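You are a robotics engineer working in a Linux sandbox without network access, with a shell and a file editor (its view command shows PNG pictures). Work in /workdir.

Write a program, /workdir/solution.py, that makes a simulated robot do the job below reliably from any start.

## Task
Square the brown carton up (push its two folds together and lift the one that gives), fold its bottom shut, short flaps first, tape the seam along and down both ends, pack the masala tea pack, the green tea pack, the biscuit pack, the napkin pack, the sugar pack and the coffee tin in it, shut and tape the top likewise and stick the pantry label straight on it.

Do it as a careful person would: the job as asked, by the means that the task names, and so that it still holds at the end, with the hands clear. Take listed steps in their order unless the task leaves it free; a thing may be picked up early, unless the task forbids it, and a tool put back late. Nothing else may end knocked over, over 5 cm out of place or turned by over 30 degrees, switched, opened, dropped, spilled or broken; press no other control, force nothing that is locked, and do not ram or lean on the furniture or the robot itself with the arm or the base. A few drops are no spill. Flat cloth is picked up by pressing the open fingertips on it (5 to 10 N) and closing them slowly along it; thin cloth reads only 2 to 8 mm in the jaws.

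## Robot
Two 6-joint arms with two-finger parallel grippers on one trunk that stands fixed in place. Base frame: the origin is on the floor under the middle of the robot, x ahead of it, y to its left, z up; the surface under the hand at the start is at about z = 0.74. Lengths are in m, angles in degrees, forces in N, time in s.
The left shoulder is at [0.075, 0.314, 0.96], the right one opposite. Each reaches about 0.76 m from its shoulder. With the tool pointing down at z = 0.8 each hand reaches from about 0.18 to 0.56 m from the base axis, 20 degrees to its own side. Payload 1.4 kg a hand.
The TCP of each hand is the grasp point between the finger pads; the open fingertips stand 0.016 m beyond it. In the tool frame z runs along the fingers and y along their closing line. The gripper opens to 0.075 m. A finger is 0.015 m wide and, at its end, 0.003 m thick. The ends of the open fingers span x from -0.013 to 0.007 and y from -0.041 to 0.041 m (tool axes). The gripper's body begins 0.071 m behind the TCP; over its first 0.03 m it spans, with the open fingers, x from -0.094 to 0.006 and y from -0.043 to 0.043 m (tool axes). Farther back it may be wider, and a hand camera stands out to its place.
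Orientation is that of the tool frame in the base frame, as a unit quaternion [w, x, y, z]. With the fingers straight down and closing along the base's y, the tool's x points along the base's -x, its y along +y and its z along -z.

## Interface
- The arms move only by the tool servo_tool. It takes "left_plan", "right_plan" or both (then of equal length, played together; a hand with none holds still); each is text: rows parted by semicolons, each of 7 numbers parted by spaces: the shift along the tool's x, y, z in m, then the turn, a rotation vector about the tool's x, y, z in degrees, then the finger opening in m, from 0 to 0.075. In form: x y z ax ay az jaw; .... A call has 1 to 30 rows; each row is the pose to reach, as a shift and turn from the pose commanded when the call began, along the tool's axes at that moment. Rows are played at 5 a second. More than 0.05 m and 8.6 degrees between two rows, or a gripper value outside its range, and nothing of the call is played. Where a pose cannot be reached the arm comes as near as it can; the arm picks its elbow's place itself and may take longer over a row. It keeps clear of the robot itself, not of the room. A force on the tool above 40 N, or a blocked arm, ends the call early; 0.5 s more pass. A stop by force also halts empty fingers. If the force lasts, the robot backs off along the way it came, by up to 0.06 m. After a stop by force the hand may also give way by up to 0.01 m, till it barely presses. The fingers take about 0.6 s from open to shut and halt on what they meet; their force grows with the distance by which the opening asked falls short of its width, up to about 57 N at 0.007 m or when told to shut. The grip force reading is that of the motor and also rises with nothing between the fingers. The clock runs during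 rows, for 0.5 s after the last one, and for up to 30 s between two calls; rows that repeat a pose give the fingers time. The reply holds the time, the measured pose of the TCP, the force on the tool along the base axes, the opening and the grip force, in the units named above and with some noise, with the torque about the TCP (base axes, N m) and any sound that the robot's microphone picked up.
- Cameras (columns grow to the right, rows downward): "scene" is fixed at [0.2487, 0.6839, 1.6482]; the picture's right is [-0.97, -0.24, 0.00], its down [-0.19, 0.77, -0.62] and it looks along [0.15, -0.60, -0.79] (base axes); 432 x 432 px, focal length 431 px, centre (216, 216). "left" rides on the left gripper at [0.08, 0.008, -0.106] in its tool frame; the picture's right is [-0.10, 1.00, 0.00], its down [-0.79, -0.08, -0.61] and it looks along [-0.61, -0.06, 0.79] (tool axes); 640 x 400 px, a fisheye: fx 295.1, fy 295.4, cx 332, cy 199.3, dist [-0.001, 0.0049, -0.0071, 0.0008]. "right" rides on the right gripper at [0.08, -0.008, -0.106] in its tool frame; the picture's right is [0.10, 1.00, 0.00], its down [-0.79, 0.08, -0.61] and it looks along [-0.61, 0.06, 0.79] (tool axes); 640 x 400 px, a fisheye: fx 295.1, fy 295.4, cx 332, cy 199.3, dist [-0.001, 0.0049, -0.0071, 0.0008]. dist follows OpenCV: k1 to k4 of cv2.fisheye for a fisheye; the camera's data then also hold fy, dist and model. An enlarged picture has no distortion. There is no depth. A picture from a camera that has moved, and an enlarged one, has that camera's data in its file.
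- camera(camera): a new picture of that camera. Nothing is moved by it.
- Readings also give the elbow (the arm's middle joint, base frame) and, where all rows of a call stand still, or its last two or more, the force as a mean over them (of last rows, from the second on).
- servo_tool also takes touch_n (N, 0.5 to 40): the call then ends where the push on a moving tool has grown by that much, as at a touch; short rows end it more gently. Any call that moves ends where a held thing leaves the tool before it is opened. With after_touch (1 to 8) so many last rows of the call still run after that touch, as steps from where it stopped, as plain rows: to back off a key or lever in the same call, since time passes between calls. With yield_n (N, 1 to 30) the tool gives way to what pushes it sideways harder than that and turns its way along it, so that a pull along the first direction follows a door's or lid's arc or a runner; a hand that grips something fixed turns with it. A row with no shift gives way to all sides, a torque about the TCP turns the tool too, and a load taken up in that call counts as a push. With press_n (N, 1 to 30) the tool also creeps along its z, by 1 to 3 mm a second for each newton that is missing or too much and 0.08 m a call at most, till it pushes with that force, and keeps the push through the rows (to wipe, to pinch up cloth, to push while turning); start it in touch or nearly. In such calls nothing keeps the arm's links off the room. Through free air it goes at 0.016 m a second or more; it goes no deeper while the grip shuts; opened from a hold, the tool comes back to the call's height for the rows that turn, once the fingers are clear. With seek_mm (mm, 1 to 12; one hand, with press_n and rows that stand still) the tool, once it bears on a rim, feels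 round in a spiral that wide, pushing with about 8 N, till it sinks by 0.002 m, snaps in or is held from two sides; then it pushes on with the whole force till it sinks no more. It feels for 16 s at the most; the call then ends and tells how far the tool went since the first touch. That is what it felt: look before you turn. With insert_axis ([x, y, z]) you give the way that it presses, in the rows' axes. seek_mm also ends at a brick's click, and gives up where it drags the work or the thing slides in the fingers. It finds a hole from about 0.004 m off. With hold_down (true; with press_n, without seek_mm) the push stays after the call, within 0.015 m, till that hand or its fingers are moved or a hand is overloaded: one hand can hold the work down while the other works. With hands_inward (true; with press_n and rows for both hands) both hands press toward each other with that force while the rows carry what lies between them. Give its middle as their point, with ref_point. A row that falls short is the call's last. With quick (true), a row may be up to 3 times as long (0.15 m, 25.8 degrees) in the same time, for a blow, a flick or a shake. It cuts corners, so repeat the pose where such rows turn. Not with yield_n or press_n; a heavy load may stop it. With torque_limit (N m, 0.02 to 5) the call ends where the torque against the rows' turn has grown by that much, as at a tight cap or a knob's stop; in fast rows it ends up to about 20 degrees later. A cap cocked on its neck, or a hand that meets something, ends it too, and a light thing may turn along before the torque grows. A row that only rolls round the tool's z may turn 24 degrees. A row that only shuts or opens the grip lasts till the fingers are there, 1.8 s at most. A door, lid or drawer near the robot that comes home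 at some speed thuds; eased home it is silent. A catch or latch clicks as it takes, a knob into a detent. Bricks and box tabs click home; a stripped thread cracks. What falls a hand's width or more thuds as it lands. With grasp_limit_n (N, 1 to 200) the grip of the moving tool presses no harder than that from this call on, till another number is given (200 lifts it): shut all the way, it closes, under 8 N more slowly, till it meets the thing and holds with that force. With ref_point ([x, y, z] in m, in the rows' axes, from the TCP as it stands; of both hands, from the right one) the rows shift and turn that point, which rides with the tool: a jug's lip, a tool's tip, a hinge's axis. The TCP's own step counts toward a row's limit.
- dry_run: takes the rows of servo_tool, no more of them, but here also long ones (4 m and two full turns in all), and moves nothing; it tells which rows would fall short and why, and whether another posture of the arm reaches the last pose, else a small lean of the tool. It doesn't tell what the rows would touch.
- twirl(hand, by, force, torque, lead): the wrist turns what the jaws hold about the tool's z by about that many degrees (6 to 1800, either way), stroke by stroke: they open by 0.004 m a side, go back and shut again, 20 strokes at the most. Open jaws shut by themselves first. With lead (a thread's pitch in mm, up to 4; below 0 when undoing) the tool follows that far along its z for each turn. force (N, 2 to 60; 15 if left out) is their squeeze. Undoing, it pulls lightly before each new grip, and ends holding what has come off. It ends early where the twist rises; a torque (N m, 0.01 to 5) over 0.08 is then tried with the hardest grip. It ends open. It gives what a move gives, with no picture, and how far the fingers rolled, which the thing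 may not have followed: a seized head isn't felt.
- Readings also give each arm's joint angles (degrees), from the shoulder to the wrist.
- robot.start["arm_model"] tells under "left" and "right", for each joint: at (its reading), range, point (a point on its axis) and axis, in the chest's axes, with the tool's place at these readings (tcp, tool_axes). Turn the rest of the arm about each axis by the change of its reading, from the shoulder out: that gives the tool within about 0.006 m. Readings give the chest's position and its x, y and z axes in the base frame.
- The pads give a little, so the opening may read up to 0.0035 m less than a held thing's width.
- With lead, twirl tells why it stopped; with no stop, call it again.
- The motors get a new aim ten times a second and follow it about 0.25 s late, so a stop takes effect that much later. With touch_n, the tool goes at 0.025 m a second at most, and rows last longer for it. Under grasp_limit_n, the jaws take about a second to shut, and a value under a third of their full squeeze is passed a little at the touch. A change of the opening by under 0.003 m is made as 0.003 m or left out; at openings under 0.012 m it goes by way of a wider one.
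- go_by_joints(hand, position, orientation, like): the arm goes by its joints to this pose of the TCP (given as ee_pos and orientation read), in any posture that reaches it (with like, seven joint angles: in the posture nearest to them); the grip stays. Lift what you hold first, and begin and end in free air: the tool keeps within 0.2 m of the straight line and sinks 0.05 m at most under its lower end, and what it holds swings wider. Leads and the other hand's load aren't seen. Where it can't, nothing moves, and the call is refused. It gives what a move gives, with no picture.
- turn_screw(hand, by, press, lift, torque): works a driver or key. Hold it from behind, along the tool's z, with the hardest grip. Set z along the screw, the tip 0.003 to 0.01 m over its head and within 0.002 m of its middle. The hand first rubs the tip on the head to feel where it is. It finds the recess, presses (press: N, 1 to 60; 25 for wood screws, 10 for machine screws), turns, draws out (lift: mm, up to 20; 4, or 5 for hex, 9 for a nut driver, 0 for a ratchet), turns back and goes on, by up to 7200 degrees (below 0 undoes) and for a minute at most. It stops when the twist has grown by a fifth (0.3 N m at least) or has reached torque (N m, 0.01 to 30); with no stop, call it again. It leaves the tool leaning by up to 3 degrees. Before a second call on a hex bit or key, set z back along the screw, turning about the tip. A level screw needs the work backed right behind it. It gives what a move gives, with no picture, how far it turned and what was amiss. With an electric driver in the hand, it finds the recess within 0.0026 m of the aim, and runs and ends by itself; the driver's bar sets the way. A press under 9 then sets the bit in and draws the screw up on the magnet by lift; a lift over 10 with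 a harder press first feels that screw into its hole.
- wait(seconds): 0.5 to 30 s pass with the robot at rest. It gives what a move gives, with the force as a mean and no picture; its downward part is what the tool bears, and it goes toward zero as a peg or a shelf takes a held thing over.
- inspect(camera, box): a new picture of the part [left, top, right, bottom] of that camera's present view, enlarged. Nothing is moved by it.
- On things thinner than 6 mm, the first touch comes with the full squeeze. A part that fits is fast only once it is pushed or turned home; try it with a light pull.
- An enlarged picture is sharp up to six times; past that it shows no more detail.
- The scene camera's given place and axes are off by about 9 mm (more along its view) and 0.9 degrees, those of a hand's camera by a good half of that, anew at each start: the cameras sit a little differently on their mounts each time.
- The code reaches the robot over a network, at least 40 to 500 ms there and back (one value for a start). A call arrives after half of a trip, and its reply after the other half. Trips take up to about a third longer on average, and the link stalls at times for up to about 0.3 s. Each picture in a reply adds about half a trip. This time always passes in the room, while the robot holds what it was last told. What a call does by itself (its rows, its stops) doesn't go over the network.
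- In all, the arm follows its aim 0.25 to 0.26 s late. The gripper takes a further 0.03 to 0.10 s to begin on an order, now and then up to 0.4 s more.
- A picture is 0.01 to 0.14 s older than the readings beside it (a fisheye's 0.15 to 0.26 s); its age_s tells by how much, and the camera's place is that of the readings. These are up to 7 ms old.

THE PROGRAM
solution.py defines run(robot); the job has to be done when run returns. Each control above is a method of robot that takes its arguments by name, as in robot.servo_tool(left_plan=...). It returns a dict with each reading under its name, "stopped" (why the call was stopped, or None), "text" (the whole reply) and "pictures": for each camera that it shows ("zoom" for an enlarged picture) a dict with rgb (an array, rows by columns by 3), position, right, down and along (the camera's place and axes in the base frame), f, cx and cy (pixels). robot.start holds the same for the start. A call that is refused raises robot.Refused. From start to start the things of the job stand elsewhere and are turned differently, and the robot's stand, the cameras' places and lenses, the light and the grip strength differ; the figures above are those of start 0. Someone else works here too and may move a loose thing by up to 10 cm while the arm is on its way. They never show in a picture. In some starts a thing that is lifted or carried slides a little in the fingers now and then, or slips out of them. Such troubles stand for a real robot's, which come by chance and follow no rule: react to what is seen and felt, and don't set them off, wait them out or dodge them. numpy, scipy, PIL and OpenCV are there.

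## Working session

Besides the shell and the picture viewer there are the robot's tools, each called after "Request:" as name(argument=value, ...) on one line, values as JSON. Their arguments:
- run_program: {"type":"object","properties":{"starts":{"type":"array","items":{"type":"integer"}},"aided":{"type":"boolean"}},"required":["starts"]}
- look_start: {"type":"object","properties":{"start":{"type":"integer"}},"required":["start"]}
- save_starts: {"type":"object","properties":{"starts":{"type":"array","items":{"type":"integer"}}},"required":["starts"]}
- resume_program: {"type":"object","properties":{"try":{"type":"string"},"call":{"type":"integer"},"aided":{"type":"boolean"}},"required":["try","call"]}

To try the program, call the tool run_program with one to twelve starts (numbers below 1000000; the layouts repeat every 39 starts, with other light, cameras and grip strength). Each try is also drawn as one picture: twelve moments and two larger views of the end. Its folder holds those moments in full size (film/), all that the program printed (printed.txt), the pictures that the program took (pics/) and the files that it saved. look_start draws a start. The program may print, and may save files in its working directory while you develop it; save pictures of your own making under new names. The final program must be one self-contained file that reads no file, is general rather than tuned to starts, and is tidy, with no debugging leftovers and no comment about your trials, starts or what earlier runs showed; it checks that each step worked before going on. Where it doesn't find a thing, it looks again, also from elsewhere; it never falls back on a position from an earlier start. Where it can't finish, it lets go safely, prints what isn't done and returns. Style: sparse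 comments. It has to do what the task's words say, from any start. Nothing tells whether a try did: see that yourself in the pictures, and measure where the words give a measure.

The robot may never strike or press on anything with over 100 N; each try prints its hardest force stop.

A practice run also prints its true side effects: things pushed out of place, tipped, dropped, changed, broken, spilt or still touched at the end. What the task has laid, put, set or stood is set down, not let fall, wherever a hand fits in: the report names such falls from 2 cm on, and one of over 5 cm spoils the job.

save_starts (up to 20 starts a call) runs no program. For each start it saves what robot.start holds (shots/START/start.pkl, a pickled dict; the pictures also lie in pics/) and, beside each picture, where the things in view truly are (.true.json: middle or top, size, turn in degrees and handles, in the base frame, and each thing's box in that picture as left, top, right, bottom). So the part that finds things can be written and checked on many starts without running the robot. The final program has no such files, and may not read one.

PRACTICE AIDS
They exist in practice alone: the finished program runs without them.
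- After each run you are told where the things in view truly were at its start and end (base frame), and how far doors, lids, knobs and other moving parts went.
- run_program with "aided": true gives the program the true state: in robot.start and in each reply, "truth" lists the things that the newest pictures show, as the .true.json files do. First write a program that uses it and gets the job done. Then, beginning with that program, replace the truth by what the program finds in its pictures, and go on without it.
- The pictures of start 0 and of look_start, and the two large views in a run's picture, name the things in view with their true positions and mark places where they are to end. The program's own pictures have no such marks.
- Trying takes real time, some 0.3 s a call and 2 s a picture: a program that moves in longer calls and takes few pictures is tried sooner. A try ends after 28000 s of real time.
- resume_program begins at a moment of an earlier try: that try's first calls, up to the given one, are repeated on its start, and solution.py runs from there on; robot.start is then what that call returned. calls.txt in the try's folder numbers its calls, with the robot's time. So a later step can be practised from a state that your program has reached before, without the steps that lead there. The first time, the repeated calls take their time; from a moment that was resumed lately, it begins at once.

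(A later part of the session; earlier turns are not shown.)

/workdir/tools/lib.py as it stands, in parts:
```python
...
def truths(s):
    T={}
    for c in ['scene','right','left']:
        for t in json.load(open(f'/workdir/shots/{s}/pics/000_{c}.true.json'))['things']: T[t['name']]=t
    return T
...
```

View /tmp/m.png

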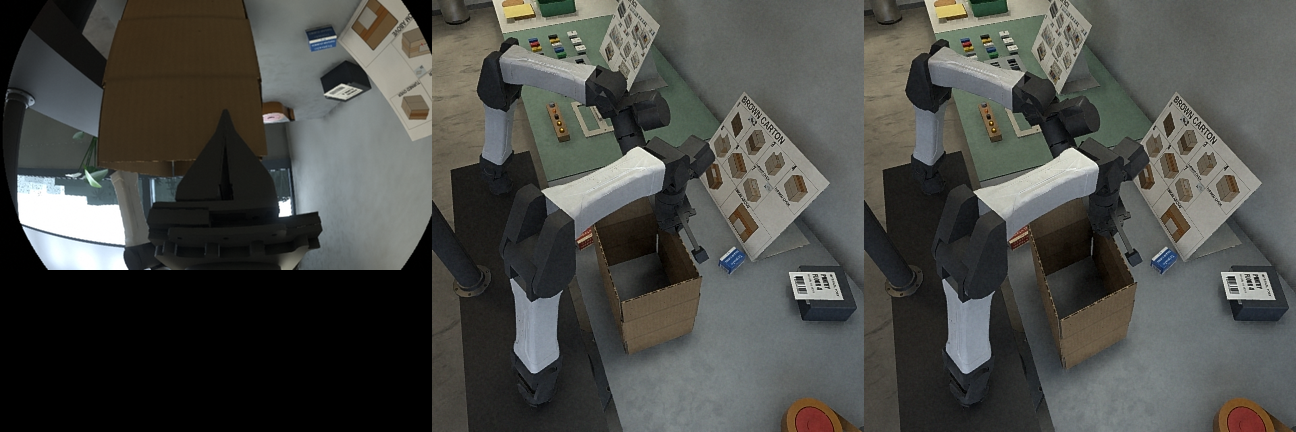

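```bash
cd /workdir; cat src/a_base.py src/b_motion.py src/c_view.py
```

```text
import math

import cv2
import numpy as np
from scipy.optimize import least_squares
from scipy.spatial.transform import Rotation

TABLE = 0.74
OPEN = 0.075
HANDS = ('left', 'right')
X, Y, Z = np.eye(3)


def vec(*a):
    return np.array(a, float)


def unit(v):
    return np.asarray(v, float) / np.linalg.norm(v)


def rot(axis, degrees):
    return Rotation.from_rotvec(unit(axis) * math.radians(degrees)).as_matrix()


def rotvec(R):
    return Rotation.from_matrix(R).as_rotvec()


def from_rotvec(w):
    return Rotation.from_rotvec(w).as_matrix()


def angle(Ra, Rb):
    return math.degrees(np.linalg.norm(rotvec(Ra.T @ Rb)))


def frame(z, x=None, y=None):
    """Axes with the given z and, as nearly as possible, the given x or y."""
    z = unit(z)
    y = unit(np.cross(z, x)) if y is None else unit(y - z * (z @ y))
    return np.column_stack([np.cross(y, z), y, z])


def wrap(a, period=360.0):
    return (a + period / 2) % period - period / 2


class Pose:
    def __init__(self, p, R=None):
        self.p = np.array(p, float)
        self.R = np.eye(3) if R is None else np.array(R, float)

    def __matmul__(self, other):
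        if isinstance(other, Pose):
            return Pose(self.p + self.R @ other.p, self.R @ other.R)
        return np.asarray(other, float) @ self.R.T + self.p

    def inv(self):
        return Pose(-self.R.T @ self.p, self.R.T)

    def shifted(self, d):
        return Pose(self.p + d, self.R)

    def toward(self, other, t):
        return Pose(self.p + t * (other.p - self.p), self.R @ from_rotvec(t * rotvec(self.R.T @ other.R)))

    def __repr__(self):
        return f'{np.round(self.p, 4).tolist()} x{np.round(self.R[:, 0], 2).tolist()} z{np.round(self.R[:, 2], 2).tolist()}'


class Arm:
    """Closed-form inverse kinematics, with the lengths taken from the robot's own arm model."""
    USED = [0, 1, 3, 4, 5, 6]
    STIFFNESS = vec(80, 80, 80, 10, 10, 10)

    def __init__(self, model, chest):
        q = np.array(model['at'], float)[self.USED]
        self.lo, self.hi = np.array(model['range'], float)[self.USED].T
        p = np.array(model['point'], float)[self.USED] + chest
        a = np.array([unit(model['axis'][i]) for i in self.USED])
        tool = Pose(np.array(model['tcp']) + chest, frame(model['tool_axes'][2], x=model['tool_axes'][0]))
        wrist = p[4] + a[4] * ((p[5] - p[4]) @ a[4])
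        self.side = -np.sign(a[0][2])
        self.base = vec(p[0][0], p[0][1], p[1][2])
        self.offset = np.linalg.norm(p[1] - self.base)
        self.upper, self.fore, self.link = (np.linalg.norm(d) for d in (p[2] - p[1], p[3] - p[2], wrist - p[3]))
        self.wrist = tool.inv() @ wrist
        self.crook = q[1] + q[2] - math.degrees(math.acos((p[3] - p[2])[2] / self.fore))

    def solve(self, pose):
        """Joint angles for a pose and their least distance from the limits (below 0: out of reach)."""
        w = pose @ self.wrist - self.base
        heading = math.atan2(w[1], w[0])
        c, s = math.cos(heading), math.sin(heading)
        x, _, z = (pose.R.T @ np.array([[c, -s, 0], [s, c, 0], [0, 0, 1]]))
        pitch = math.atan2(z[0], z[2]) % (2 * math.pi)
        yaw = math.asin(max(-1.0, min(1.0, z[1])))
        b = vec(-math.cos(pitch), 0, math.sin(pitch))
        roll = math.atan2(np.cross(x, -b) @ z, -x @ b)
        r = math.hypot(w[0], w[1]) - self.offset - self.link * math.sin(pitch)
        h = w[2] - self.link * math.cos(pitch)
        k = (r * r + h * h - self.upper ** 2 - self.fore ** 2) / (2 * self.upper * self.fore)
        bend = math.acos(max(-1.0, min(1.0, k)))
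        lift = math.atan2(r, h) - math.atan2(self.fore * math.sin(bend), self.upper + self.fore * math.cos(bend))
        q = np.degrees([-self.side * heading, lift, bend, pitch - lift - bend, self.side * yaw, self.side * roll])
        q += (0, 0, self.crook, -self.crook, 90, 0)
        return q, min((q - self.lo).min(), (self.hi - q).min(), 150 * (0.985 - k))

    def margin(self, *poses):
        return min(self.solve(p)[1] for p in poses)

    def forward(self, q):
        """The tool's pose and the Jacobian (6 x 6, per radian, about the TCP)."""
        heading, lift, bend, wrist, yaw, roll = np.radians(q - (0, 0, self.crook, -self.crook, 90, 0))
        heading, yaw, roll = -self.side * heading, self.side * yaw, self.side * roll
        r, n = vec(math.cos(heading), math.sin(heading), 0), vec(-math.sin(heading), math.cos(heading), 0)
        points = [self.base, self.base + self.offset * r]
        for pitch, length in ((lift, self.upper), (lift + bend, self.fore), (lift + bend + wrist, self.link)):
            a = math.sin(pitch) * r + math.cos(pitch) * Z
            points.append(points[-1] + length * a)
        b = np.cross(a, n)
        z = math.cos(yaw) * a + math.sin(yaw) * n
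        R = frame(z, x=math.sin(roll) * np.cross(z, b) - math.cos(roll) * b)
        pose = Pose(points[-1] - R @ self.wrist, R)
        axes = np.array([-self.side * Z, n, n, n, self.side * b, -self.side * z])
        return pose, np.vstack([np.cross(axes, pose.p - np.array(points + points[-1:])).T, axes.T])

    def braced(self, pose, loads):
        """The command under which the soft joints rest at this pose with these (point, force) loads on the hand."""
        q = self.solve(pose)[0]
        reached, J = self.forward(q)
        torque = sum(J.T @ np.r_[f, np.cross(p - pose.p, f)] for p, f in loads)
        return self.forward(q - np.degrees(torque / self.STIFFNESS))[0] @ reached.inv() @ pose


class Rig:
    """Both arms: keeps the commanded poses and turns waypoints into rows."""

    def __init__(self, robot):
        self.robot = robot
        self.last, self.ended = robot.start, None
        chest = np.array(robot.start['chest position'])
        self.arm = {h: Arm(robot.start['arm_model'][h], chest) for h in HANDS}
        self.cmd = {h: self.pose(h) for h in HANDS}
        self.jaw = {h: min(OPEN, self.width(h)) for h in HANDS}

    def pose(self, hand):
        w, x, y, z = self.last[hand + '_orientation']
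        return Pose(self.last[hand + '_ee_pos'], Rotation.from_quat([x, y, z, w]).as_matrix())

    def joints(self, hand):
        return np.array(self.last[hand + '_joint angles'], float)[Arm.USED]

    def width(self, hand):
        return self.last[hand + '_gripper_width']

    def force(self, hand):
        return np.array(self.last[hand + '_wrist_force'])

    def move(self, left=None, right=None, speed=0.15, spin=40.0, **options):
        """Each hand gets a list of waypoints: a pose, an opening, or (pose, opening). Both lists are played in step."""
        plans = {h: p if isinstance(p, list) else [p] for h, p in (('left', left), ('right', right)) if p is not None}
        rows = {h: [] for h in plans}
        at = {h: (self.cmd[h], self.jaw[h]) for h in plans}
        for k in range(max(len(p) for p in plans.values())):
            goal, n = {}, 1
            for h, plan in plans.items():
                w = plan[k] if k < len(plan) else None
                goal[h] = at[h] if w is None else w if isinstance(w, tuple) else (w, at[h][1]) if isinstance(w, Pose) else (at[h][0], w)
                n = max(n, np.linalg.norm(goal[h][0].p - at[h][0].p) / (0.2 * min(speed, 0.24)),
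                        angle(goal[h][0].R, at[h][0].R) / (0.2 * min(spin, 42.0)))
            n = math.ceil(n - 1e-6)
            for h in plans:
                (a, ja), (b, jb) = at[h], goal[h]
                rows[h] += [(a.toward(b, i / n), ja + (jb - ja) * i / n) for i in range(1, n + 1)]
            at = goal
        total = len(next(iter(rows.values())))
        size = math.ceil(total / math.ceil(total / 30))
        for first in range(0, total, size):
            if self.play({h: r[first:first + size] for h, r in rows.items()}, **options):
                break
        return self.ended

    def play(self, rows, **options):
        for h, part in rows.items():
            back = self.cmd[h].inv()
            steps = [(back @ pose, jaw) for pose, jaw in part]
            options[h + '_plan'] = '; '.join(
                ' '.join(f'{v:.5f}' for v in (*s.p, *np.degrees(rotvec(s.R)), min(max(jaw, 0), OPEN))) for s, jaw in steps)
        self.last = self.robot.servo_tool(**options)
        self.ended = self.last['stopped'] or next((f'{k}: {v}' for k, v in self.last.items() if 'out of reach' in k), None)
        for h, part in rows.items():
            self.cmd[h], self.jaw[h] = part[-1]
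            if self.ended:
                self.cmd[h] = self.pose(h)
        return self.ended

    def look(self, camera):
        return self.robot.camera(camera=camera)['pictures'][camera]


class View:
    """A picture and the camera that took it."""

    def __init__(self, picture):
        self.rgb = np.ascontiguousarray(picture['rgb'][..., :3])
        self.pose = Pose(picture['position'], frame(picture['along'], x=picture['right']))
        self.f = vec(picture['f'], picture.get('fy', picture['f']))
        self.c = vec(picture['cx'], picture['cy'])
        self.k = np.array(picture['dist'], float) if picture.get('model') == 'fisheye' else None

    def bend(self, t):
        s = t * t
        return t * (1 + s * (self.k[0] + s * (self.k[1] + s * (self.k[2] + s * self.k[3]))))

    def project(self, points, pose=None):
        pose = pose or self.pose
        v = (np.asarray(points, float) - pose.p) @ pose.R
        if self.k is None:
            return v[..., :2] / np.maximum(v[..., 2:], 1e-3) * self.f + self.c
        r = np.linalg.norm(v[..., :2], axis=-1, keepdims=True) + 1e-12
        return v[..., :2] / r * self.bend(np.minimum(np.arctan2(r, v[..., 2:]), 1.5)) * self.f + self.c

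    def rays(self, pixels):
        m = (np.asarray(pixels, float) - self.c) / self.f
        if self.k is None:
            v = np.concatenate([m, np.ones_like(m[..., :1])], -1)
            return v / np.linalg.norm(v, axis=-1, keepdims=True) @ self.pose.R.T
        r = np.linalg.norm(m, axis=-1, keepdims=True) + 1e-12
        t = r.copy()
        for _ in range(6):
            t += r - self.bend(t)
        return np.concatenate([m / r * np.sin(t), np.cos(t)], -1) @ self.pose.R.T

    def on_level(self, pixels, z):
        d = self.rays(pixels)
        return self.pose.p + d * ((z - self.pose.p[2]) / np.minimum(d[..., 2:], -1e-3))

    def sample(self, points, image=None):
        px = self.project(points).astype(np.float32)
        return cv2.remap(self.rgb if image is None else image, px[..., 0], px[..., 1], cv2.INTER_LINEAR)
```

```bash
cd /workdir; cat exp/dev.py exp/steps.py; cat exp/e15.py exp/e17.py; cat tools/lib.py tools/last.sh tools/out.sh
```

```text
import pickle, os
def show(g, tag='', hands=HANDS):
    for h in hands:
        p = g.pose(h); c = g.cmd[h]
        print(f"{tag} t={g.last['clock']} {h[0]} at {np.round(p.p,3).tolist()} off {np.round((p.p-c.p)*1000).astype(int).tolist()} {np.round(np.degrees(rotvec(p.R@c.R.T)),1).tolist()} F {np.round(g.force(h)).astype(int).tolist()} w {g.width(h)} q {np.round(g.joints(h)).astype(int).tolist()}", (g.ended or '')[:60])
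def truth(r):
    t = r.get('truth') or []
    if isinstance(t, dict): t = t.get('things', t)
    return {x['name']: x for x in t}
def down(yaw=0, tilt=0, az=0):
    return rot(np.cross(rot(Z,az)@X, Z), tilt) @ rot(Z, yaw) @ frame(-Z, x=-X)

def extra(r):
    return [l for l in r['text'].split('\n') if not any(l.startswith(k) for k in ('clock','left_','right_','chest','left joints','right joints'))]
SEEN={}
def state(g, cam=None, tag=''):
    r = g.robot.camera(camera=cam) if cam else g.last
    T = truth(r); SEEN.update(T)
    c = T.get('brown carton')
    s = f"{tag} C {c['centre']} yaw {c['yaw']} tilt {c['tilt']}" if c else tag
    for n,t in sorted(T.items()):
        if 'now' in t and 'carton' in n: s += ' ' + ''.join(w[0] for w in n.split()[2:]) + f"={t['now']:.0f}"
    print(s)
    return T
def keep(g, name, **kw):
    pickle.dump(dict(cmd={h:(g.cmd[h].p,g.cmd[h].R) for h in HANDS}, jaw=g.jaw, clock=g.last['clock'], **kw), open(f'/workdir/exp/{name}.pkl','wb'))
def gun_truth(T):
    t=T['red tape gun']; R=rot(Z,t['yaw'])
    return Pose(np.array(t['centre'])+R@vec(0.037,0.0095,0),R)
def gun_grip(alpha,flip,x=-0.115,z=-0.002):
    a=math.radians(alpha)
    return Pose([x,-0.027,z],frame(vec(math.sin(a),0,-math.cos(a)),y=Y*flip))
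def gstate(g,cam='scene',tag=''):
    r=g.robot.camera(camera=cam); t=truth(r).get('red tape gun')
    if t: print(tag,'gun',t['centre'],t['yaw'],t['tilt'],t['handles'],'in tool',np.round(g.pose('right').inv()@np.array([t['centre'],t['handles'][0]]),3).tolist())
    else: print(tag,'gun unseen')
    return truth(r)
def zoom(g,cam,point,half,V=None):
    V = V or (View(g.robot.start['pictures'][cam]) if cam=='scene' and cam in g.robot.start['pictures'] else View(g.look(cam)))
    c=V.project(point); r=max(half*V.f[0]/np.linalg.norm(point-V.pose.p),20); H,W=V.rgb.shape[:2]
    r=min(r,H/2-1); c=np.clip(c,r,[W-r-1,H-r-1])
    return g.robot.inspect(camera=cam,box=[int(c[0]-r),int(c[1]-r),int(c[0]+r),int(c[1]+r)])
def gun_full(g,T):
    t=T['red tape gun']; c,h=np.array(t['centre']),np.array(t['handles'][0])
    gy=g.pose('right').R[:,1]
    d=c-h
    gy=gy*np.sign(gy@d) if abs(gy@d)>0.006 else gy
    e=unit(d); n=unit(gy-e*(e@gy)); a=math.atan2(0.0175,0.093)
    gx=e*math.cos(a)-n*math.sin(a); gy=e*math.sin(a)+n*math.cos(a)
    R=np.column_stack([gx,gy,np.cross(gx,gy)])
    return Pose(c+R@vec(0.037,0.0095,0),R)
def inhand(g,tag='',cam=None):
    T=truth(g.robot.camera(camera=cam) if cam else g.last)
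    if 'red tape gun' not in T: print(tag,'unseen'); return
    G=gun_full(g,T); P=G.inv()@g.pose('right')
    print(tag,'tcp in gun',np.round(P.p,3).tolist(),'alpha',round(math.degrees(math.atan2(P.R[0,2],-P.R[2,2])),1),'skew',round(math.degrees(math.asin(P.R[0,1])),1),'roller',np.round(G@vec(0.1045,-0.058,0),3).tolist(), 'gripF',g.last['right_grasp_force'])
    return P
ROLLER=vec(0.1045,-0.058,0)
def gun_at(roller,t,beta):
    b=math.radians(beta)
    gx=-math.cos(b)*Z-math.sin(b)*t; gy=-math.cos(b)*t+math.sin(b)*Z
    R=np.column_stack([gx,gy,np.cross(gx,gy)])
    return Pose(roller-R@ROLLER,R)
def gun_cmd(g,G,grip,push=0*Z):
    return g.arm['right'].braced(G@grip,[(G@vec(-0.01,-0.015,0),-4.2*Z),(G@ROLLER,-push)])
import glob
def readlog(f):
    out=[]
    with open(f,'rb') as h:
        while True:
            try: out.append(pickle.load(h))
            except EOFError: return out
def _plain(v):
    if isinstance(v,Pose): return ('POSE',v.p,v.R)
    if isinstance(v,dict): return {k:_plain(x) for k,x in v.items()}
    return v
def _rich(v):
    if isinstance(v,tuple) and len(v)==3 and isinstance(v[0],str) and v[0]=='POSE': return Pose(v[1],v[2])
    if isinstance(v,dict): return {k:_rich(x) for k,x in v.items()}
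    return v
_Rig=Rig
class Rig(_Rig):
    def __init__(self,robot):
        super().__init__(robot)
        self.mem={}
        s=robot.start
        if s.get('clock'):
            for f in sorted(glob.glob('/workdir/runs/*/log.pkl'),reverse=True):
                hit=[e for e in readlog(f) if abs(e[1]['clock']-s['clock'])<0.15 and np.allclose(e[1]['right_ee_pos']+e[1]['left_ee_pos'],s['right_ee_pos']+s['left_ee_pos'],atol=0.002)]
                if hit:
                    e=hit[0]; self.cmd={h:Pose(*e[0][h]) for h in HANDS}
                    self.jaw=e[3] if len(e)>3 else {h:(0 if s[h+'_grasp_force']>10 else s[h+'_gripper_width']) for h in HANDS}
                    self.mem=_rich(e[4]) if len(e)>4 else {}
                    break
            else: raise RuntimeError('no state to resume from')
    def play(self,*a,**k):
        r=super().play(*a,**k)
        with open('log.pkl','ab') as f: pickle.dump((dict((h,(self.cmd[h].p,self.cmd[h].R)) for h in HANDS),{k:v for k,v in self.last.items() if k!='pictures'},k,self.jaw,_plain(self.mem)),f)
        return r

def take_gun(g,G,yaw=62,alpha=25):
    P = G@gun_grip(0,1,z=-0.009)
    g.move(right=[(P.shifted(0.08*Z),0.06),P,P,0.0,0.0,0.0])
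    G2 = Pose(G.p+vec(-0.03,0,0),rot(Z,yaw))
    P2 = G2@gun_grip(0,1,z=-0.009)
    g.move(right=[P.shifted(0.03*Z),P2.shifted(0.03*Z),P2,0.06,0.06,P2.shifted(0.08*Z)],speed=0.08)
    up=P2.shifted(0.08*Z)
    G2=gun_truth(gstate(g,'right'))
    Q=G2@gun_grip(alpha,-1,x=-0.095,z=-0.011)
    g.move(right=[Pose(up.p,rot(Z,-90)@up.R),Q.shifted(0.06*Z),Q,Q])
    g.move(right=[0.0,0.0,0.0]); inhand(g,'  grip','right')
    g.move(right=[Q.shifted(0.15*Z)]*2,speed=0.08)
    return inhand(g,'  lift')
def start_no(): return int(os.getcwd().split('start')[-1])
def brief(T):
    c=T.get('brown carton'); s=f"C {c['centre']} y{c['yaw']:.0f} t{c['tilt']}" if c else ''
    for n,t in sorted(T.items()):
        if 'now' in t and 'carton' in n: s += ' ' + ''.join(w[0] for w in n.split()[2:]) + f"={t['now']:.0f}"
    return s
def theta(T):
    for n in ('left','right'):
        if f'brown carton {n} wall' in T: return T[f'brown carton {n} wall']['now']
    return 180-T['brown carton back wall']['now']
def wall_frames(th):
    t=0.00175; c,s=math.cos(math.radians(th)),math.sin(math.radians(th))
    e=vec(0,-c,s); n=vec(0,s,c); a=vec(0,-0.125,t); b=vec(0,0.125,t)
    return dict(front=(vec(0,0,0),Z,None), right=(a+0.085*e-t*n,n,a), left=(b+0.085*e+t*n,-n,b+0.17*e), back=(vec(0,0,t)+0.17*e+t*Z,-Z,a+0.17*e))
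def carton_pose(T):
    """(pose of the front wall's centre, theta) from whatever parts are seen"""
    def fit(th):
        W=wall_frames(th); A,B=[],[]
        for n,t in T.items():
            w=n.split()[2:]
            if not n.startswith('brown carton') or w==['inside']: continue
            if not w: A.append(0*Z); B.append(t['centre']); continue
            c,nn,pv=W[w[0]]
            if w[1]=='wall': A+=[c,pv]; B+=[t['centre'],t['pivot']]; continue
            d=X if w[1]=='top' else -X; a=math.radians(t['now']); p=c+0.0505*d
            A+=[p,p+0.0425*(math.cos(a)*d+math.sin(a)*nn)]; B+=[t['pivot'],t['centre']]
        A,B=np.array(A),np.array(B); R=Rotation.align_vectors(B-B.mean(0),A-A.mean(0))[0].as_matrix()
        P=Pose(B.mean(0)-R@A.mean(0),R); return P,np.abs(P@A-B).max()
    try: th=theta(T)
    except KeyError: th=min(np.arange(60,110,1.0),key=lambda a:fit(a)[1])
    return fit(th)[0],th
def carton_mid(T):
    P,th=carton_pose(T); W=wall_frames(th); return Pose(P@((W['left'][0]+W['right'][0])/2),P.R),th
def flaps(T):
    return ' '.join(''.join(w[0] for w in n.split()[2:4])+f"={t['now']:.0f}" for n,t in sorted(T.items()) if n.endswith('flap') and abs(t['now'])>1.5)
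def cstate(T):
    try: M,th=carton_mid(T)
    except Exception as e: return 'unseen'
    return f"M {np.round(M.p,3).tolist()} rv {np.round(np.degrees(rotvec(M.R))).astype(int).tolist()} th {th:.0f} {flaps(T)}"

def rep(g,tag,cam=None):
    T=truth(g.robot.camera(camera=cam) if cam else g.last)
    print(tag,np.round(g.force('left')).astype(int).tolist(),np.round(g.force('right')).astype(int).tolist(),brief(T),(g.ended or '')[:70])
    return T
def square(g,C):
    POKE=vec(-0.003,-OPEN/2,0.016)
    def stop(y,z,tilt=-35):
        R = C.R @ rot(X, tilt) @ down()
        return Pose(C @ vec(0,y,z) - 0.016*R[:,2], R)
    def poke(y,z,tilt=18,F=0,d=None):
        R = C.R @ rot(X, tilt) @ down(); p=C@vec(0,y,z)
        d=unit(vec(0,y-0.125,z) if d is None else d)
        return g.arm['right'].braced(Pose(p-R@POKE,R),[(p,F*C.R@d)])
    tip=lambda: C.inv()@(g.pose('right')@POKE)
    def arc(a,F,dy=0):
        ca,sa = math.cos(math.radians(a)), math.sin(math.radians(a))
        return poke(dy-0.17*ca,z0+0.004+0.17*sa,18+min(a,100)/5,F,vec(0,-0.25-0.17*ca,0.17*sa) if a<=100 else vec(0,-0.1,1))
    g.move(left=(stop(0.133,0.10),0), right=(poke(-0.315,0.10),OPEN))
    g.look('scene')
    g.move(left=stop(0.133,0.02), right=poke(-0.315,0.02))
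    g.move(left=stop(0.133,-0.007), right=poke(-0.315,-0.007), speed=0.04)
    z0=tip()[2]-0.0008
    for h in (0.010,0.008,0.012,0.006):
        g.move(right=poke(-0.315,z0+h+0.002), speed=0.03); e=tip()[2]-z0-h
        g.move(right=poke(-0.262,z0+h+0.002-e), speed=0.04)
        y0=tip()[1]; print('z0',z0,'e',e,'tip',tip(),g.force('right'))
        g.move(right=[poke(y0,z0+h+0.008,18,9),arc(12,13,y0+0.17),arc(30,11,y0+0.17),arc(45,7,y0+0.17)], speed=0.06); T=rep(g,'pop'); print(tip())
        if theta(T)>10: break
        g.move(right=[poke(y0,z0+h+0.008,18,2),poke(-0.315,z0+h+0.008)],speed=0.08)
    else: raise SystemExit
    dy=y0+0.17
    g.move(right=[arc(a,F,dy) for a,F in ((65,4),(85,4),(100,4),(102,7))], speed=0.08); rep(g,'100')
    g.move(left=stop(0.22,0.1,-45))
    g.move(right=[arc(a,7,dy) for a in (120,135,138)], speed=0.08); rep(g,135)
    g.move(right=[arc(a,1,dy) for a in (135,120,105,92)], speed=0.08)
    g.move(right=g.cmd['right'].shifted(vec(0,-0.03,0.06)), speed=0.08)
    return rep(g,'free','scene')
def clamp(g,h,M,phi,gap=0,F=0,gam=40,flip=1):
    s=1 if h=='left' else -1
    u=rot(Y,phi)@Z
    R=M.R@frame(-(math.cos(math.radians(gam))*s*Y+math.sin(math.radians(gam))*u),x=flip*u)
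    p=M@(s*(0.127+gap)*Y)
    return g.arm[h].braced(Pose(p-R@vec(0.007 if flip>0 else -0.011,0,0.016),R),[(p,s*F*M.R[:,1]-0.06*F*Z)])
def must(g,*a,**k):
    if g.move(*a,**k): show(g,'STOP'); raise SystemExit(g.ended)
def turn(g,M0,M1,by=90,lift=0.175,F=7):
    both=lambda f,**k: must(g,**{h:f(h) for h in HANDS},**k)
    def at(t):
        M=M0.toward(M1,t); M.p[2]=TABLE+lift; return M
    A={}
    for h in HANDS:
        m,a,gam,flip=max((g.arm[h].margin(clamp(g,h,M0,a,0.02,0,gam,flip),clamp(g,h,M0,a,0,F,gam,flip),*[clamp(g,h,at(t),a+by*t,0,F,gam,flip) for t in (0.3,0.6,1)],clamp(g,h,M1,a+by,0.02,0,gam,flip)),a,gam,flip) for a in np.arange(-30,16,5)-by/2 for gam in (32,40) for flip in (1,-1))
        A[h]=a,gam,flip; print(h,round(m),a,gam,flip)
    c=lambda h,M,t,gap=0,F=0: clamp(g,h,M,A[h][0]+by*t,gap,F,*A[h][1:])
    both(lambda h:[(clamp(g,h,M0.shifted(0.1*Z),-20,0.05,0,60,A[h][2]),OPEN),c(h,M0,0,0.02)])
    both(lambda h:[c(h,M0,0),c(h,M0,0,0,F)],speed=0.04); rep(g,'clamp')
    both(lambda h:[c(h,at(0),0,0,F)],speed=0.08); rep(g,'up')
    both(lambda h:[c(h,at(t),t,0,F) for t in np.linspace(0,1,10)],speed=0.08,spin=30); rep(g,'turned','scene')
    both(lambda h:[c(h,M1,1,0,F)]*2,speed=0.05); rep(g,'down')
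    both(lambda h:[c(h,M1,1),c(h,M1,1,0.02),clamp(g,h,M1.shifted(0.08*Z),0,0.08,0,55,A[h][2])],speed=0.08)
    return rep(g,'free','scene')
def tips(jaw):
    return np.array([[x,s*(jaw/2+t),0.016] for x in (-0.011,0.007) for s in (1,-1) for t in (0,0.003)])
def clamp2(g,h,M,gam,phi,roll,jaw,gap=0,F=0):
    s=1 if h=='left' else -1
    u=rot(Y,phi)@Z
    R=M.R@frame(-(math.cos(math.radians(gam))*s*Y+math.sin(math.radians(gam))*u),x=u)@rot(Z,s*roll)
    P=tips(jaw)@R.T; d=P@(-s*M.R[:,1]); c=P[d>d.max()-0.0005].mean(0)
    p=M@(s*(0.1285+gap)*Y)
    return g.arm[h].braced(Pose(p-c,R),[(p,s*F*M.R[:,1])])
def rep2(g,tag,cam=None):
    T=truth(g.robot.camera(camera=cam) if cam else g.last)
    print(tag,'d',round(np.linalg.norm(g.pose('left').p-g.pose('right').p),4),*[f"F{np.round(g.force(h)).astype(int).tolist()}" for h in HANDS],cstate(T),(g.ended or '')[:50]); return T
def stand(T):
    """frame at the middle of the upper opening, z up, y along the long walls (left)"""
    M,th=carton_mid(T); y=M.R[:,1]*np.sign(M.R[1,1]); R=frame(Z,y=y)
    return Pose(M.p+0.0505*Z,R),th
def finger(p,out,tilt,side=1,lean=0):
    """closed tip at p; hand leans toward `out`; side=1: camera toward out"""
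    z=-math.cos(math.radians(tilt))*Z-math.sin(math.radians(tilt))*out
    R=rot(Y,-lean)@frame(z,x=side*out); return Pose(p-R@vec(-0.003,0,0.016),R)
def rp(g,tag,cam=None):
    T=truth(g.robot.camera(camera=cam) if cam else g.last)
    print(tag,*[f"{h[0]} F{np.round(g.force(h)).astype(int).tolist()} e{np.round(1000*(g.pose(h).p-g.cmd[h].p)).astype(int).tolist()}" for h in HANDS],cstate(T),(g.ended or '')[:50]); return T
def flap_grip(K,beta,psi,flip,s=0.055):
    """K: crease frame (x away from the robot, y along the crease); beta: raise of the flap"""
    R=K.R@rot(Y,beta); z=R@rot(Z,psi)@X
    return Pose(K.p-s*R[:,0],frame(z,y=flip*R[:,2]))
def run(robot):
    g = Rig(robot)
    T=truth(robot.camera(camera='scene')); P,th=carton_pose(T); W=wall_frames(th)
    K0=Pose(P@(W['back'][0]-0.0505*X),rot(Z,math.degrees(math.atan2(P.R[1,0],P.R[0,0]))))
    E=K0@vec(-0.085,0,0); b0=30
    Ka=Pose(E+0.085*(K0.R@rot(Y,b0))[:,0],K0.R)
    top=Pose([0.34,K0.p[1],TABLE+0.27],K0.R)
    best=max((g.arm[h].margin(flap_grip(Ka,b0,psi,f,0.11),flap_grip(top,80,psi,f)),h,psi,f) for h in HANDS for psi in (-20,0,20) for f in (1,-1)); print(best)
    _,h,psi,f=best
    G=lambda K,b,s=0.055: flap_grip(K,b,psi,f,s)
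    mv=lambda *w,**k: must(g,**{h:list(w)},**k)
    def rp(tag,cam=None):
        T=truth(robot.camera(camera=cam) if cam else g.last); print(tag,np.round(g.force(h),1).tolist(),g.width(h),np.round(1000*(g.pose(h).p-g.cmd[h].p)).tolist(),cstate(T))
    mv((G(Ka,b0,0.12).shifted(0.05*Z),0.06),G(Ka,b0,0.12),G(Ka,b0)); rp('in',h)
    up=Ka.shifted(0.025*Z)
    mv((G(up,b0),0.01),0.0,0.0,grasp_limit_n=25); rp('shut','scene')
    for t in (0.33,0.67,1):
        mv(G(up.toward(top,t),b0+(80-b0)*t),speed=0.08); rp(f'{t}')
    g.look('scene')
    mv(G(top,90)); rp('90')
    g.last=robot.wait(seconds=2); rp('wait')
    for dx,z,b in ((0.0,0.25,90),(0.03,0.235,90),(0.06,0.215,85),(0.09,0.186,85)):
        mv(G(Pose([top.p[0]+dx,top.p[1],TABLE+z],K0.R),b),speed=0.05); rp('dn')
    mv(0.03,0.03); rp('open','scene')
def run(robot):
    g = Rig(robot)
    must(g,right=[g.cmd['right'].shifted(0.003*Z),0.0,0.0],grasp_limit_n=40)
    T=truth(robot.camera(camera='scene')); O,th=stand(T); print(O,th)
    K=O@vec(0.085,0.127-0.085*math.cos(math.radians(th)),0)
    def at(a,r=0.066,lift=0,push=0):
        out=O.R[:,1]; A=math.radians(a); d=np.interp(a,(20,70),(0.04,0.06))
        p=K-d*O.R[:,0]+out*(-r*math.sin(A)+0.009*math.cos(A))+Z*(r*math.cos(A)+0.003*math.sin(A)+lift)
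        return finger(p,out,np.interp(a,(0,90,135),(38,32,25)))
    must(g,left=[(at(-35,lift=0.03),0),at(-35)]); rp(g,'at','left')
    for A in ((-10,0),(15,),(30,),(45,),(60,),(75,),(90,),(110,),(130,),(150,)):
        must(g,left=[at(a) for a in A],speed=0.06); rp(g,A[-1],'scene' if A[-1] in (45,90,150) else None)
    must(g,left=[at(a) for a in (120,90,60)],speed=0.06); rp(g,'back')
    must(g,left=[at(30),at(0,lift=0.03)],speed=0.06); rp(g,'free','scene')
    g.last=robot.wait(seconds=10); rp(g,'10s')
import glob,json,sys,pickle,os
from PIL import Image
src=''.join(open(f).read() for f in sorted(glob.glob('/workdir/src/*.py')))+open('/workdir/exp/dev.py').read()
exec(compile(src,'lib','exec'))
def load(png):
    d=json.load(open(png[:-4]+'.json')); d['rgb']=np.array(Image.open(png).convert('RGB')); return View(d)
def save(a,f='/tmp/m.png'): Image.fromarray(np.asarray(a,np.uint8)).save(f)
def lastrun(): return sorted(glob.glob('/workdir/runs/*'))[-1]
def truths(s):
    T={}
    for c in ['scene','right','left']:
        for t in json.load(open(f'/workdir/shots/{s}/pics/000_{c}.true.json'))['things']: T[t['name']]=t
    return T
def start(s): return pickle.load(open(f'/workdir/shots/{s}/start.pkl','rb'))
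S0=start(0)
ARM={h:Arm(S0['arm_model'][h],np.array(S0['chest position'])) for h in HANDS}
ITEMS=['masala tea pack','green tea pack','biscuit pack','napkin pack','sugar pack','coffee tin']
def carton0(s):
    T=truths(s)
    if 'brown carton' in T: c=T['brown carton']; return Pose([*c['centre'][:2],TABLE],rot(Z,c['yaw']+90))
    for n,off in (('left wall',(0,.04)),('back wall',(0,-.17))):
        t=T.get('brown carton '+n)
        if t:
            R=rot(Z,math.degrees(math.atan2(-t['axis'][1],-t['axis'][0]))); return Pose(vec(*t['centre'][:2],TABLE)-R@vec(*off,0),R)
#!/bin/bash
# last.sh cols width [skip] : montage of the pictures of the newest run
d=$(ls -d /workdir/runs/* | sort | tail -1)
python3 /workdir/tools/mont.py /tmp/m.png $1 $2 $(ls $d/pics/*.png | grep -v /000_ | tail -n +${3:-1} | head -n ${4:-99})
#!/bin/bash
d=$(ls -d /workdir/runs/* | sort | tail -1); cut -c1-${1:-170} $d/printed.txt
```

```bash
cd /workdir; ls runs | tail -8; ls runs/043_start26 runs/043_start26/film; cat runs/043_start26/printed.txt | cut -c1-200; python3 - <<'E'
import sys; sys.path.insert(0,'tools')
from lib import *
for n,t in truths(26).items(): print(n,{k:v for k,v in t.items() if k not in('name','box')})
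E
```

```text
036_start3
037_start26
038_start26
039_start26
040_start26
041_start26
042_start26
043_start26
runs/043_start26:
calls.txt
film
film.png
log.pkl
pics
printed.txt
solution.py

runs/043_start26/film:
00_73s.png
01_73s.png
02_76s.png
03_76s.png
04_82s.png
05_82s.png
06_86s.png
07_86s.png
08_89s.png
09_89s.png
10_90s.png
11_90s.png
[0.3428, -0.106, 0.9263] x[1.0, -0.01, 0.0] z[0.0, 0.0, 1.0] 77.1
at l F[2, 0, 1] e[0, 1, 4] r F[1, 1, 2] e[-3, 0, 0] M [0.343, -0.106, 0.876] rv [1, 90, -1] th 77 bb=8 
0 l F[1, 0, 0] e[-1, 3, 0] r F[0, 0, 2] e[-3, 0, 0] M [0.343, -0.106, 0.876] rv [1, 90, -1] th 77 bb=8 lb=3 
15 l F[-1, 5, -1] e[6, 16, -2] r F[0, -1, 3] e[-4, -1, 0] M [0.342, -0.107, 0.875] rv [1, 90, -1] th 77 bb=8 lb=3 
30 l F[-2, 8, 1] e[10, 25, 4] r F[1, -2, 2] e[-4, -4, 0] M [0.341, -0.121, 0.875] rv [1, 90, -1] th 84 bb=7 lb=2 
45 l F[-2, 12, 4] e[15, 32, 14] r F[1, -4, 3] e[-5, -9, 1] M [0.339, -0.135, 0.875] rv [1, 90, -1] th 90 bb=7 lb=2 
60 l F[2, 10, 12] e[21, 38, 27] r F[2, -4, 2] e[-5, -14, 1] M [0.338, -0.144, 0.875] rv [2, 90, -2] th 93 bb=7 lb=2 
75 l F[3, 13, 16] e[26, 41, 42] r F[1, -6, 3] e[-5, -17, 1] M [0.339, -0.153, 0.875] rv [2, 90, -2] th 98 bb=7 
90 l F[-4, 15, 16] e[28, 40, 58] r F[2, -6, 2] e[-4, -21, 1] M [0.34, -0.161, 0.875] rv [2, 90, -2] th 100 bb=7 
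STOP t=90.3 l at [0.397, -0.013, 0.999] off [0, 0, 0] [0.0, 0.0, 0.0] F [-1, 15, 17] w 0.0 q [40, 24, 74, 54, 73, -42] left hand out of reach, approached as far as the arm can: ro
STOP t=90.3 r at [0.421, -0.148, 0.985] off [-4, -21, 1] [-2.8, 1.2, -2.1] F [1, -6, 3] w 0.0028 q [23, 21, 78, 70, 76, -64] left hand out of reach, approached as far as the arm can: ro
left hand out of reach, approached as far as the arm can: row 1 (row 1: the arm would meet the other arm; short by 0.012 m and 2.0 degrees)
brown carton {'centre': [0.424, -0.087, 0.742], 'size': [0.25, 0.101, 0.004], 'yaw': -91.0, 'tilt': 0, 'foot_top_z': [0.74, 0.743]}
masala tea pack {'centre': [0.293, 0.08, 0.76], 'size': [0.085, 0.046, 0.04], 'yaw': 8.0, 'tilt': 0, 'foot_top_z': [0.74, 0.78]}
brown carton inside {'top': [0.38, -0.086, 0.828], 'size': [0.238, 0.158], 'yaw': -91.0}
green tea pack {'centre': [0.352, 0.306, 0.76], 'size': [0.085, 0.046, 0.04], 'yaw': 34.0, 'tilt': 0, 'foot_top_z': [0.74, 0.78]}
biscuit pack {'centre': [0.395, 0.134, 0.755], 'size': [0.09, 0.04, 0.03], 'yaw': -73.0, 'tilt': 0, 'foot_top_z': [0.74, 0.77]}
napkin pack {'centre': [0.507, 0.179, 0.753], 'size': [0.088, 0.05, 0.026], 'yaw': -116.0, 'tilt': 0, 'foot_top_z': [0.74, 0.766]}
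sugar pack {'centre': [0.606, -0.123, 0.757], 'size': [0.062, 0.042, 0.034], 'yaw': -158.0, 'tilt': 0, 'foot_top_z': [0.74, 0.774]}
coffee tin {'centre': [0.288, 0.172, 0.76], 'size': [0.05, 0.05, 0.041], 'yaw': 135.0, 'tilt': 0, 'foot_top_z': [0.74, 0.781]}
pantry label {'centre': [0.734, -0.294, 0.815], 'size': [0.076, 0.114, 0.0], 'yaw': -113.0, 'tilt': 0, 'foot_top_z': [0.814, 0.816]}
brown carton right bottom flap {'centre': [0.33, -0.295, 0.745], 'handles': [[0.296, -0.267, 0.744]], 'moves': 'turns', 'axis': [0.02, 1.0, -0.03], 'pivot': [0.373, -0.296, 0.745], 'now': -0.0, 'shut_open': [90.0, 0.0]}
brown carton back bottom flap {'centre': [0.327, -0.255, 0.752], 'handles': [[0.292, -0.295, 0.752]], 'moves': 'turns', 'axis': [-0.02, -1.0, 0.0], 'pivot': [0.37, -0.256, 0.752], 'now': 0.0, 'shut_open': [90.0, 0.0]}
fuse carrier {'centre': [0.293, 0.7, 0.765], 'size': [0.016, 0.016, 0.038], 'yaw': 180.0, 'tilt': 0, 'foot_top_z': [0.746, 0.784]}
parts board {'centre': [0.293, 0.7, 0.757], 'size': [0.23, 0.044, 0.034], 'yaw': -90.0, 'tilt': 0, 'foot_top_z': [0.74, 0.774]}
brown carton back wall {'centre': [0.421, -0.257, 0.752], 'moves': 'turns', 'axis': [-1.0, 0.02, 0.0], 'pivot': [0.419, -0.381, 0.75], 'now': 178.0, 'shut_open': [90.0, 0.0]}
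red tape gun {'centre': [0.51, -0.56, 0.769], 'size': [0.307, 0.125, 0.058], 'yaw': 0.0, 'tilt': 0, 'foot_top_z': [0.74, 0.798], 'handles': [[0.417, -0.578, 0.769]]}
cover plate {'centre': [0.453, 0.695, 0.753], 'size': [0.244, 0.164, 0.026], 'yaw': -90.0, 'tilt': 0, 'foot_top_z': [0.74, 0.766]}
```

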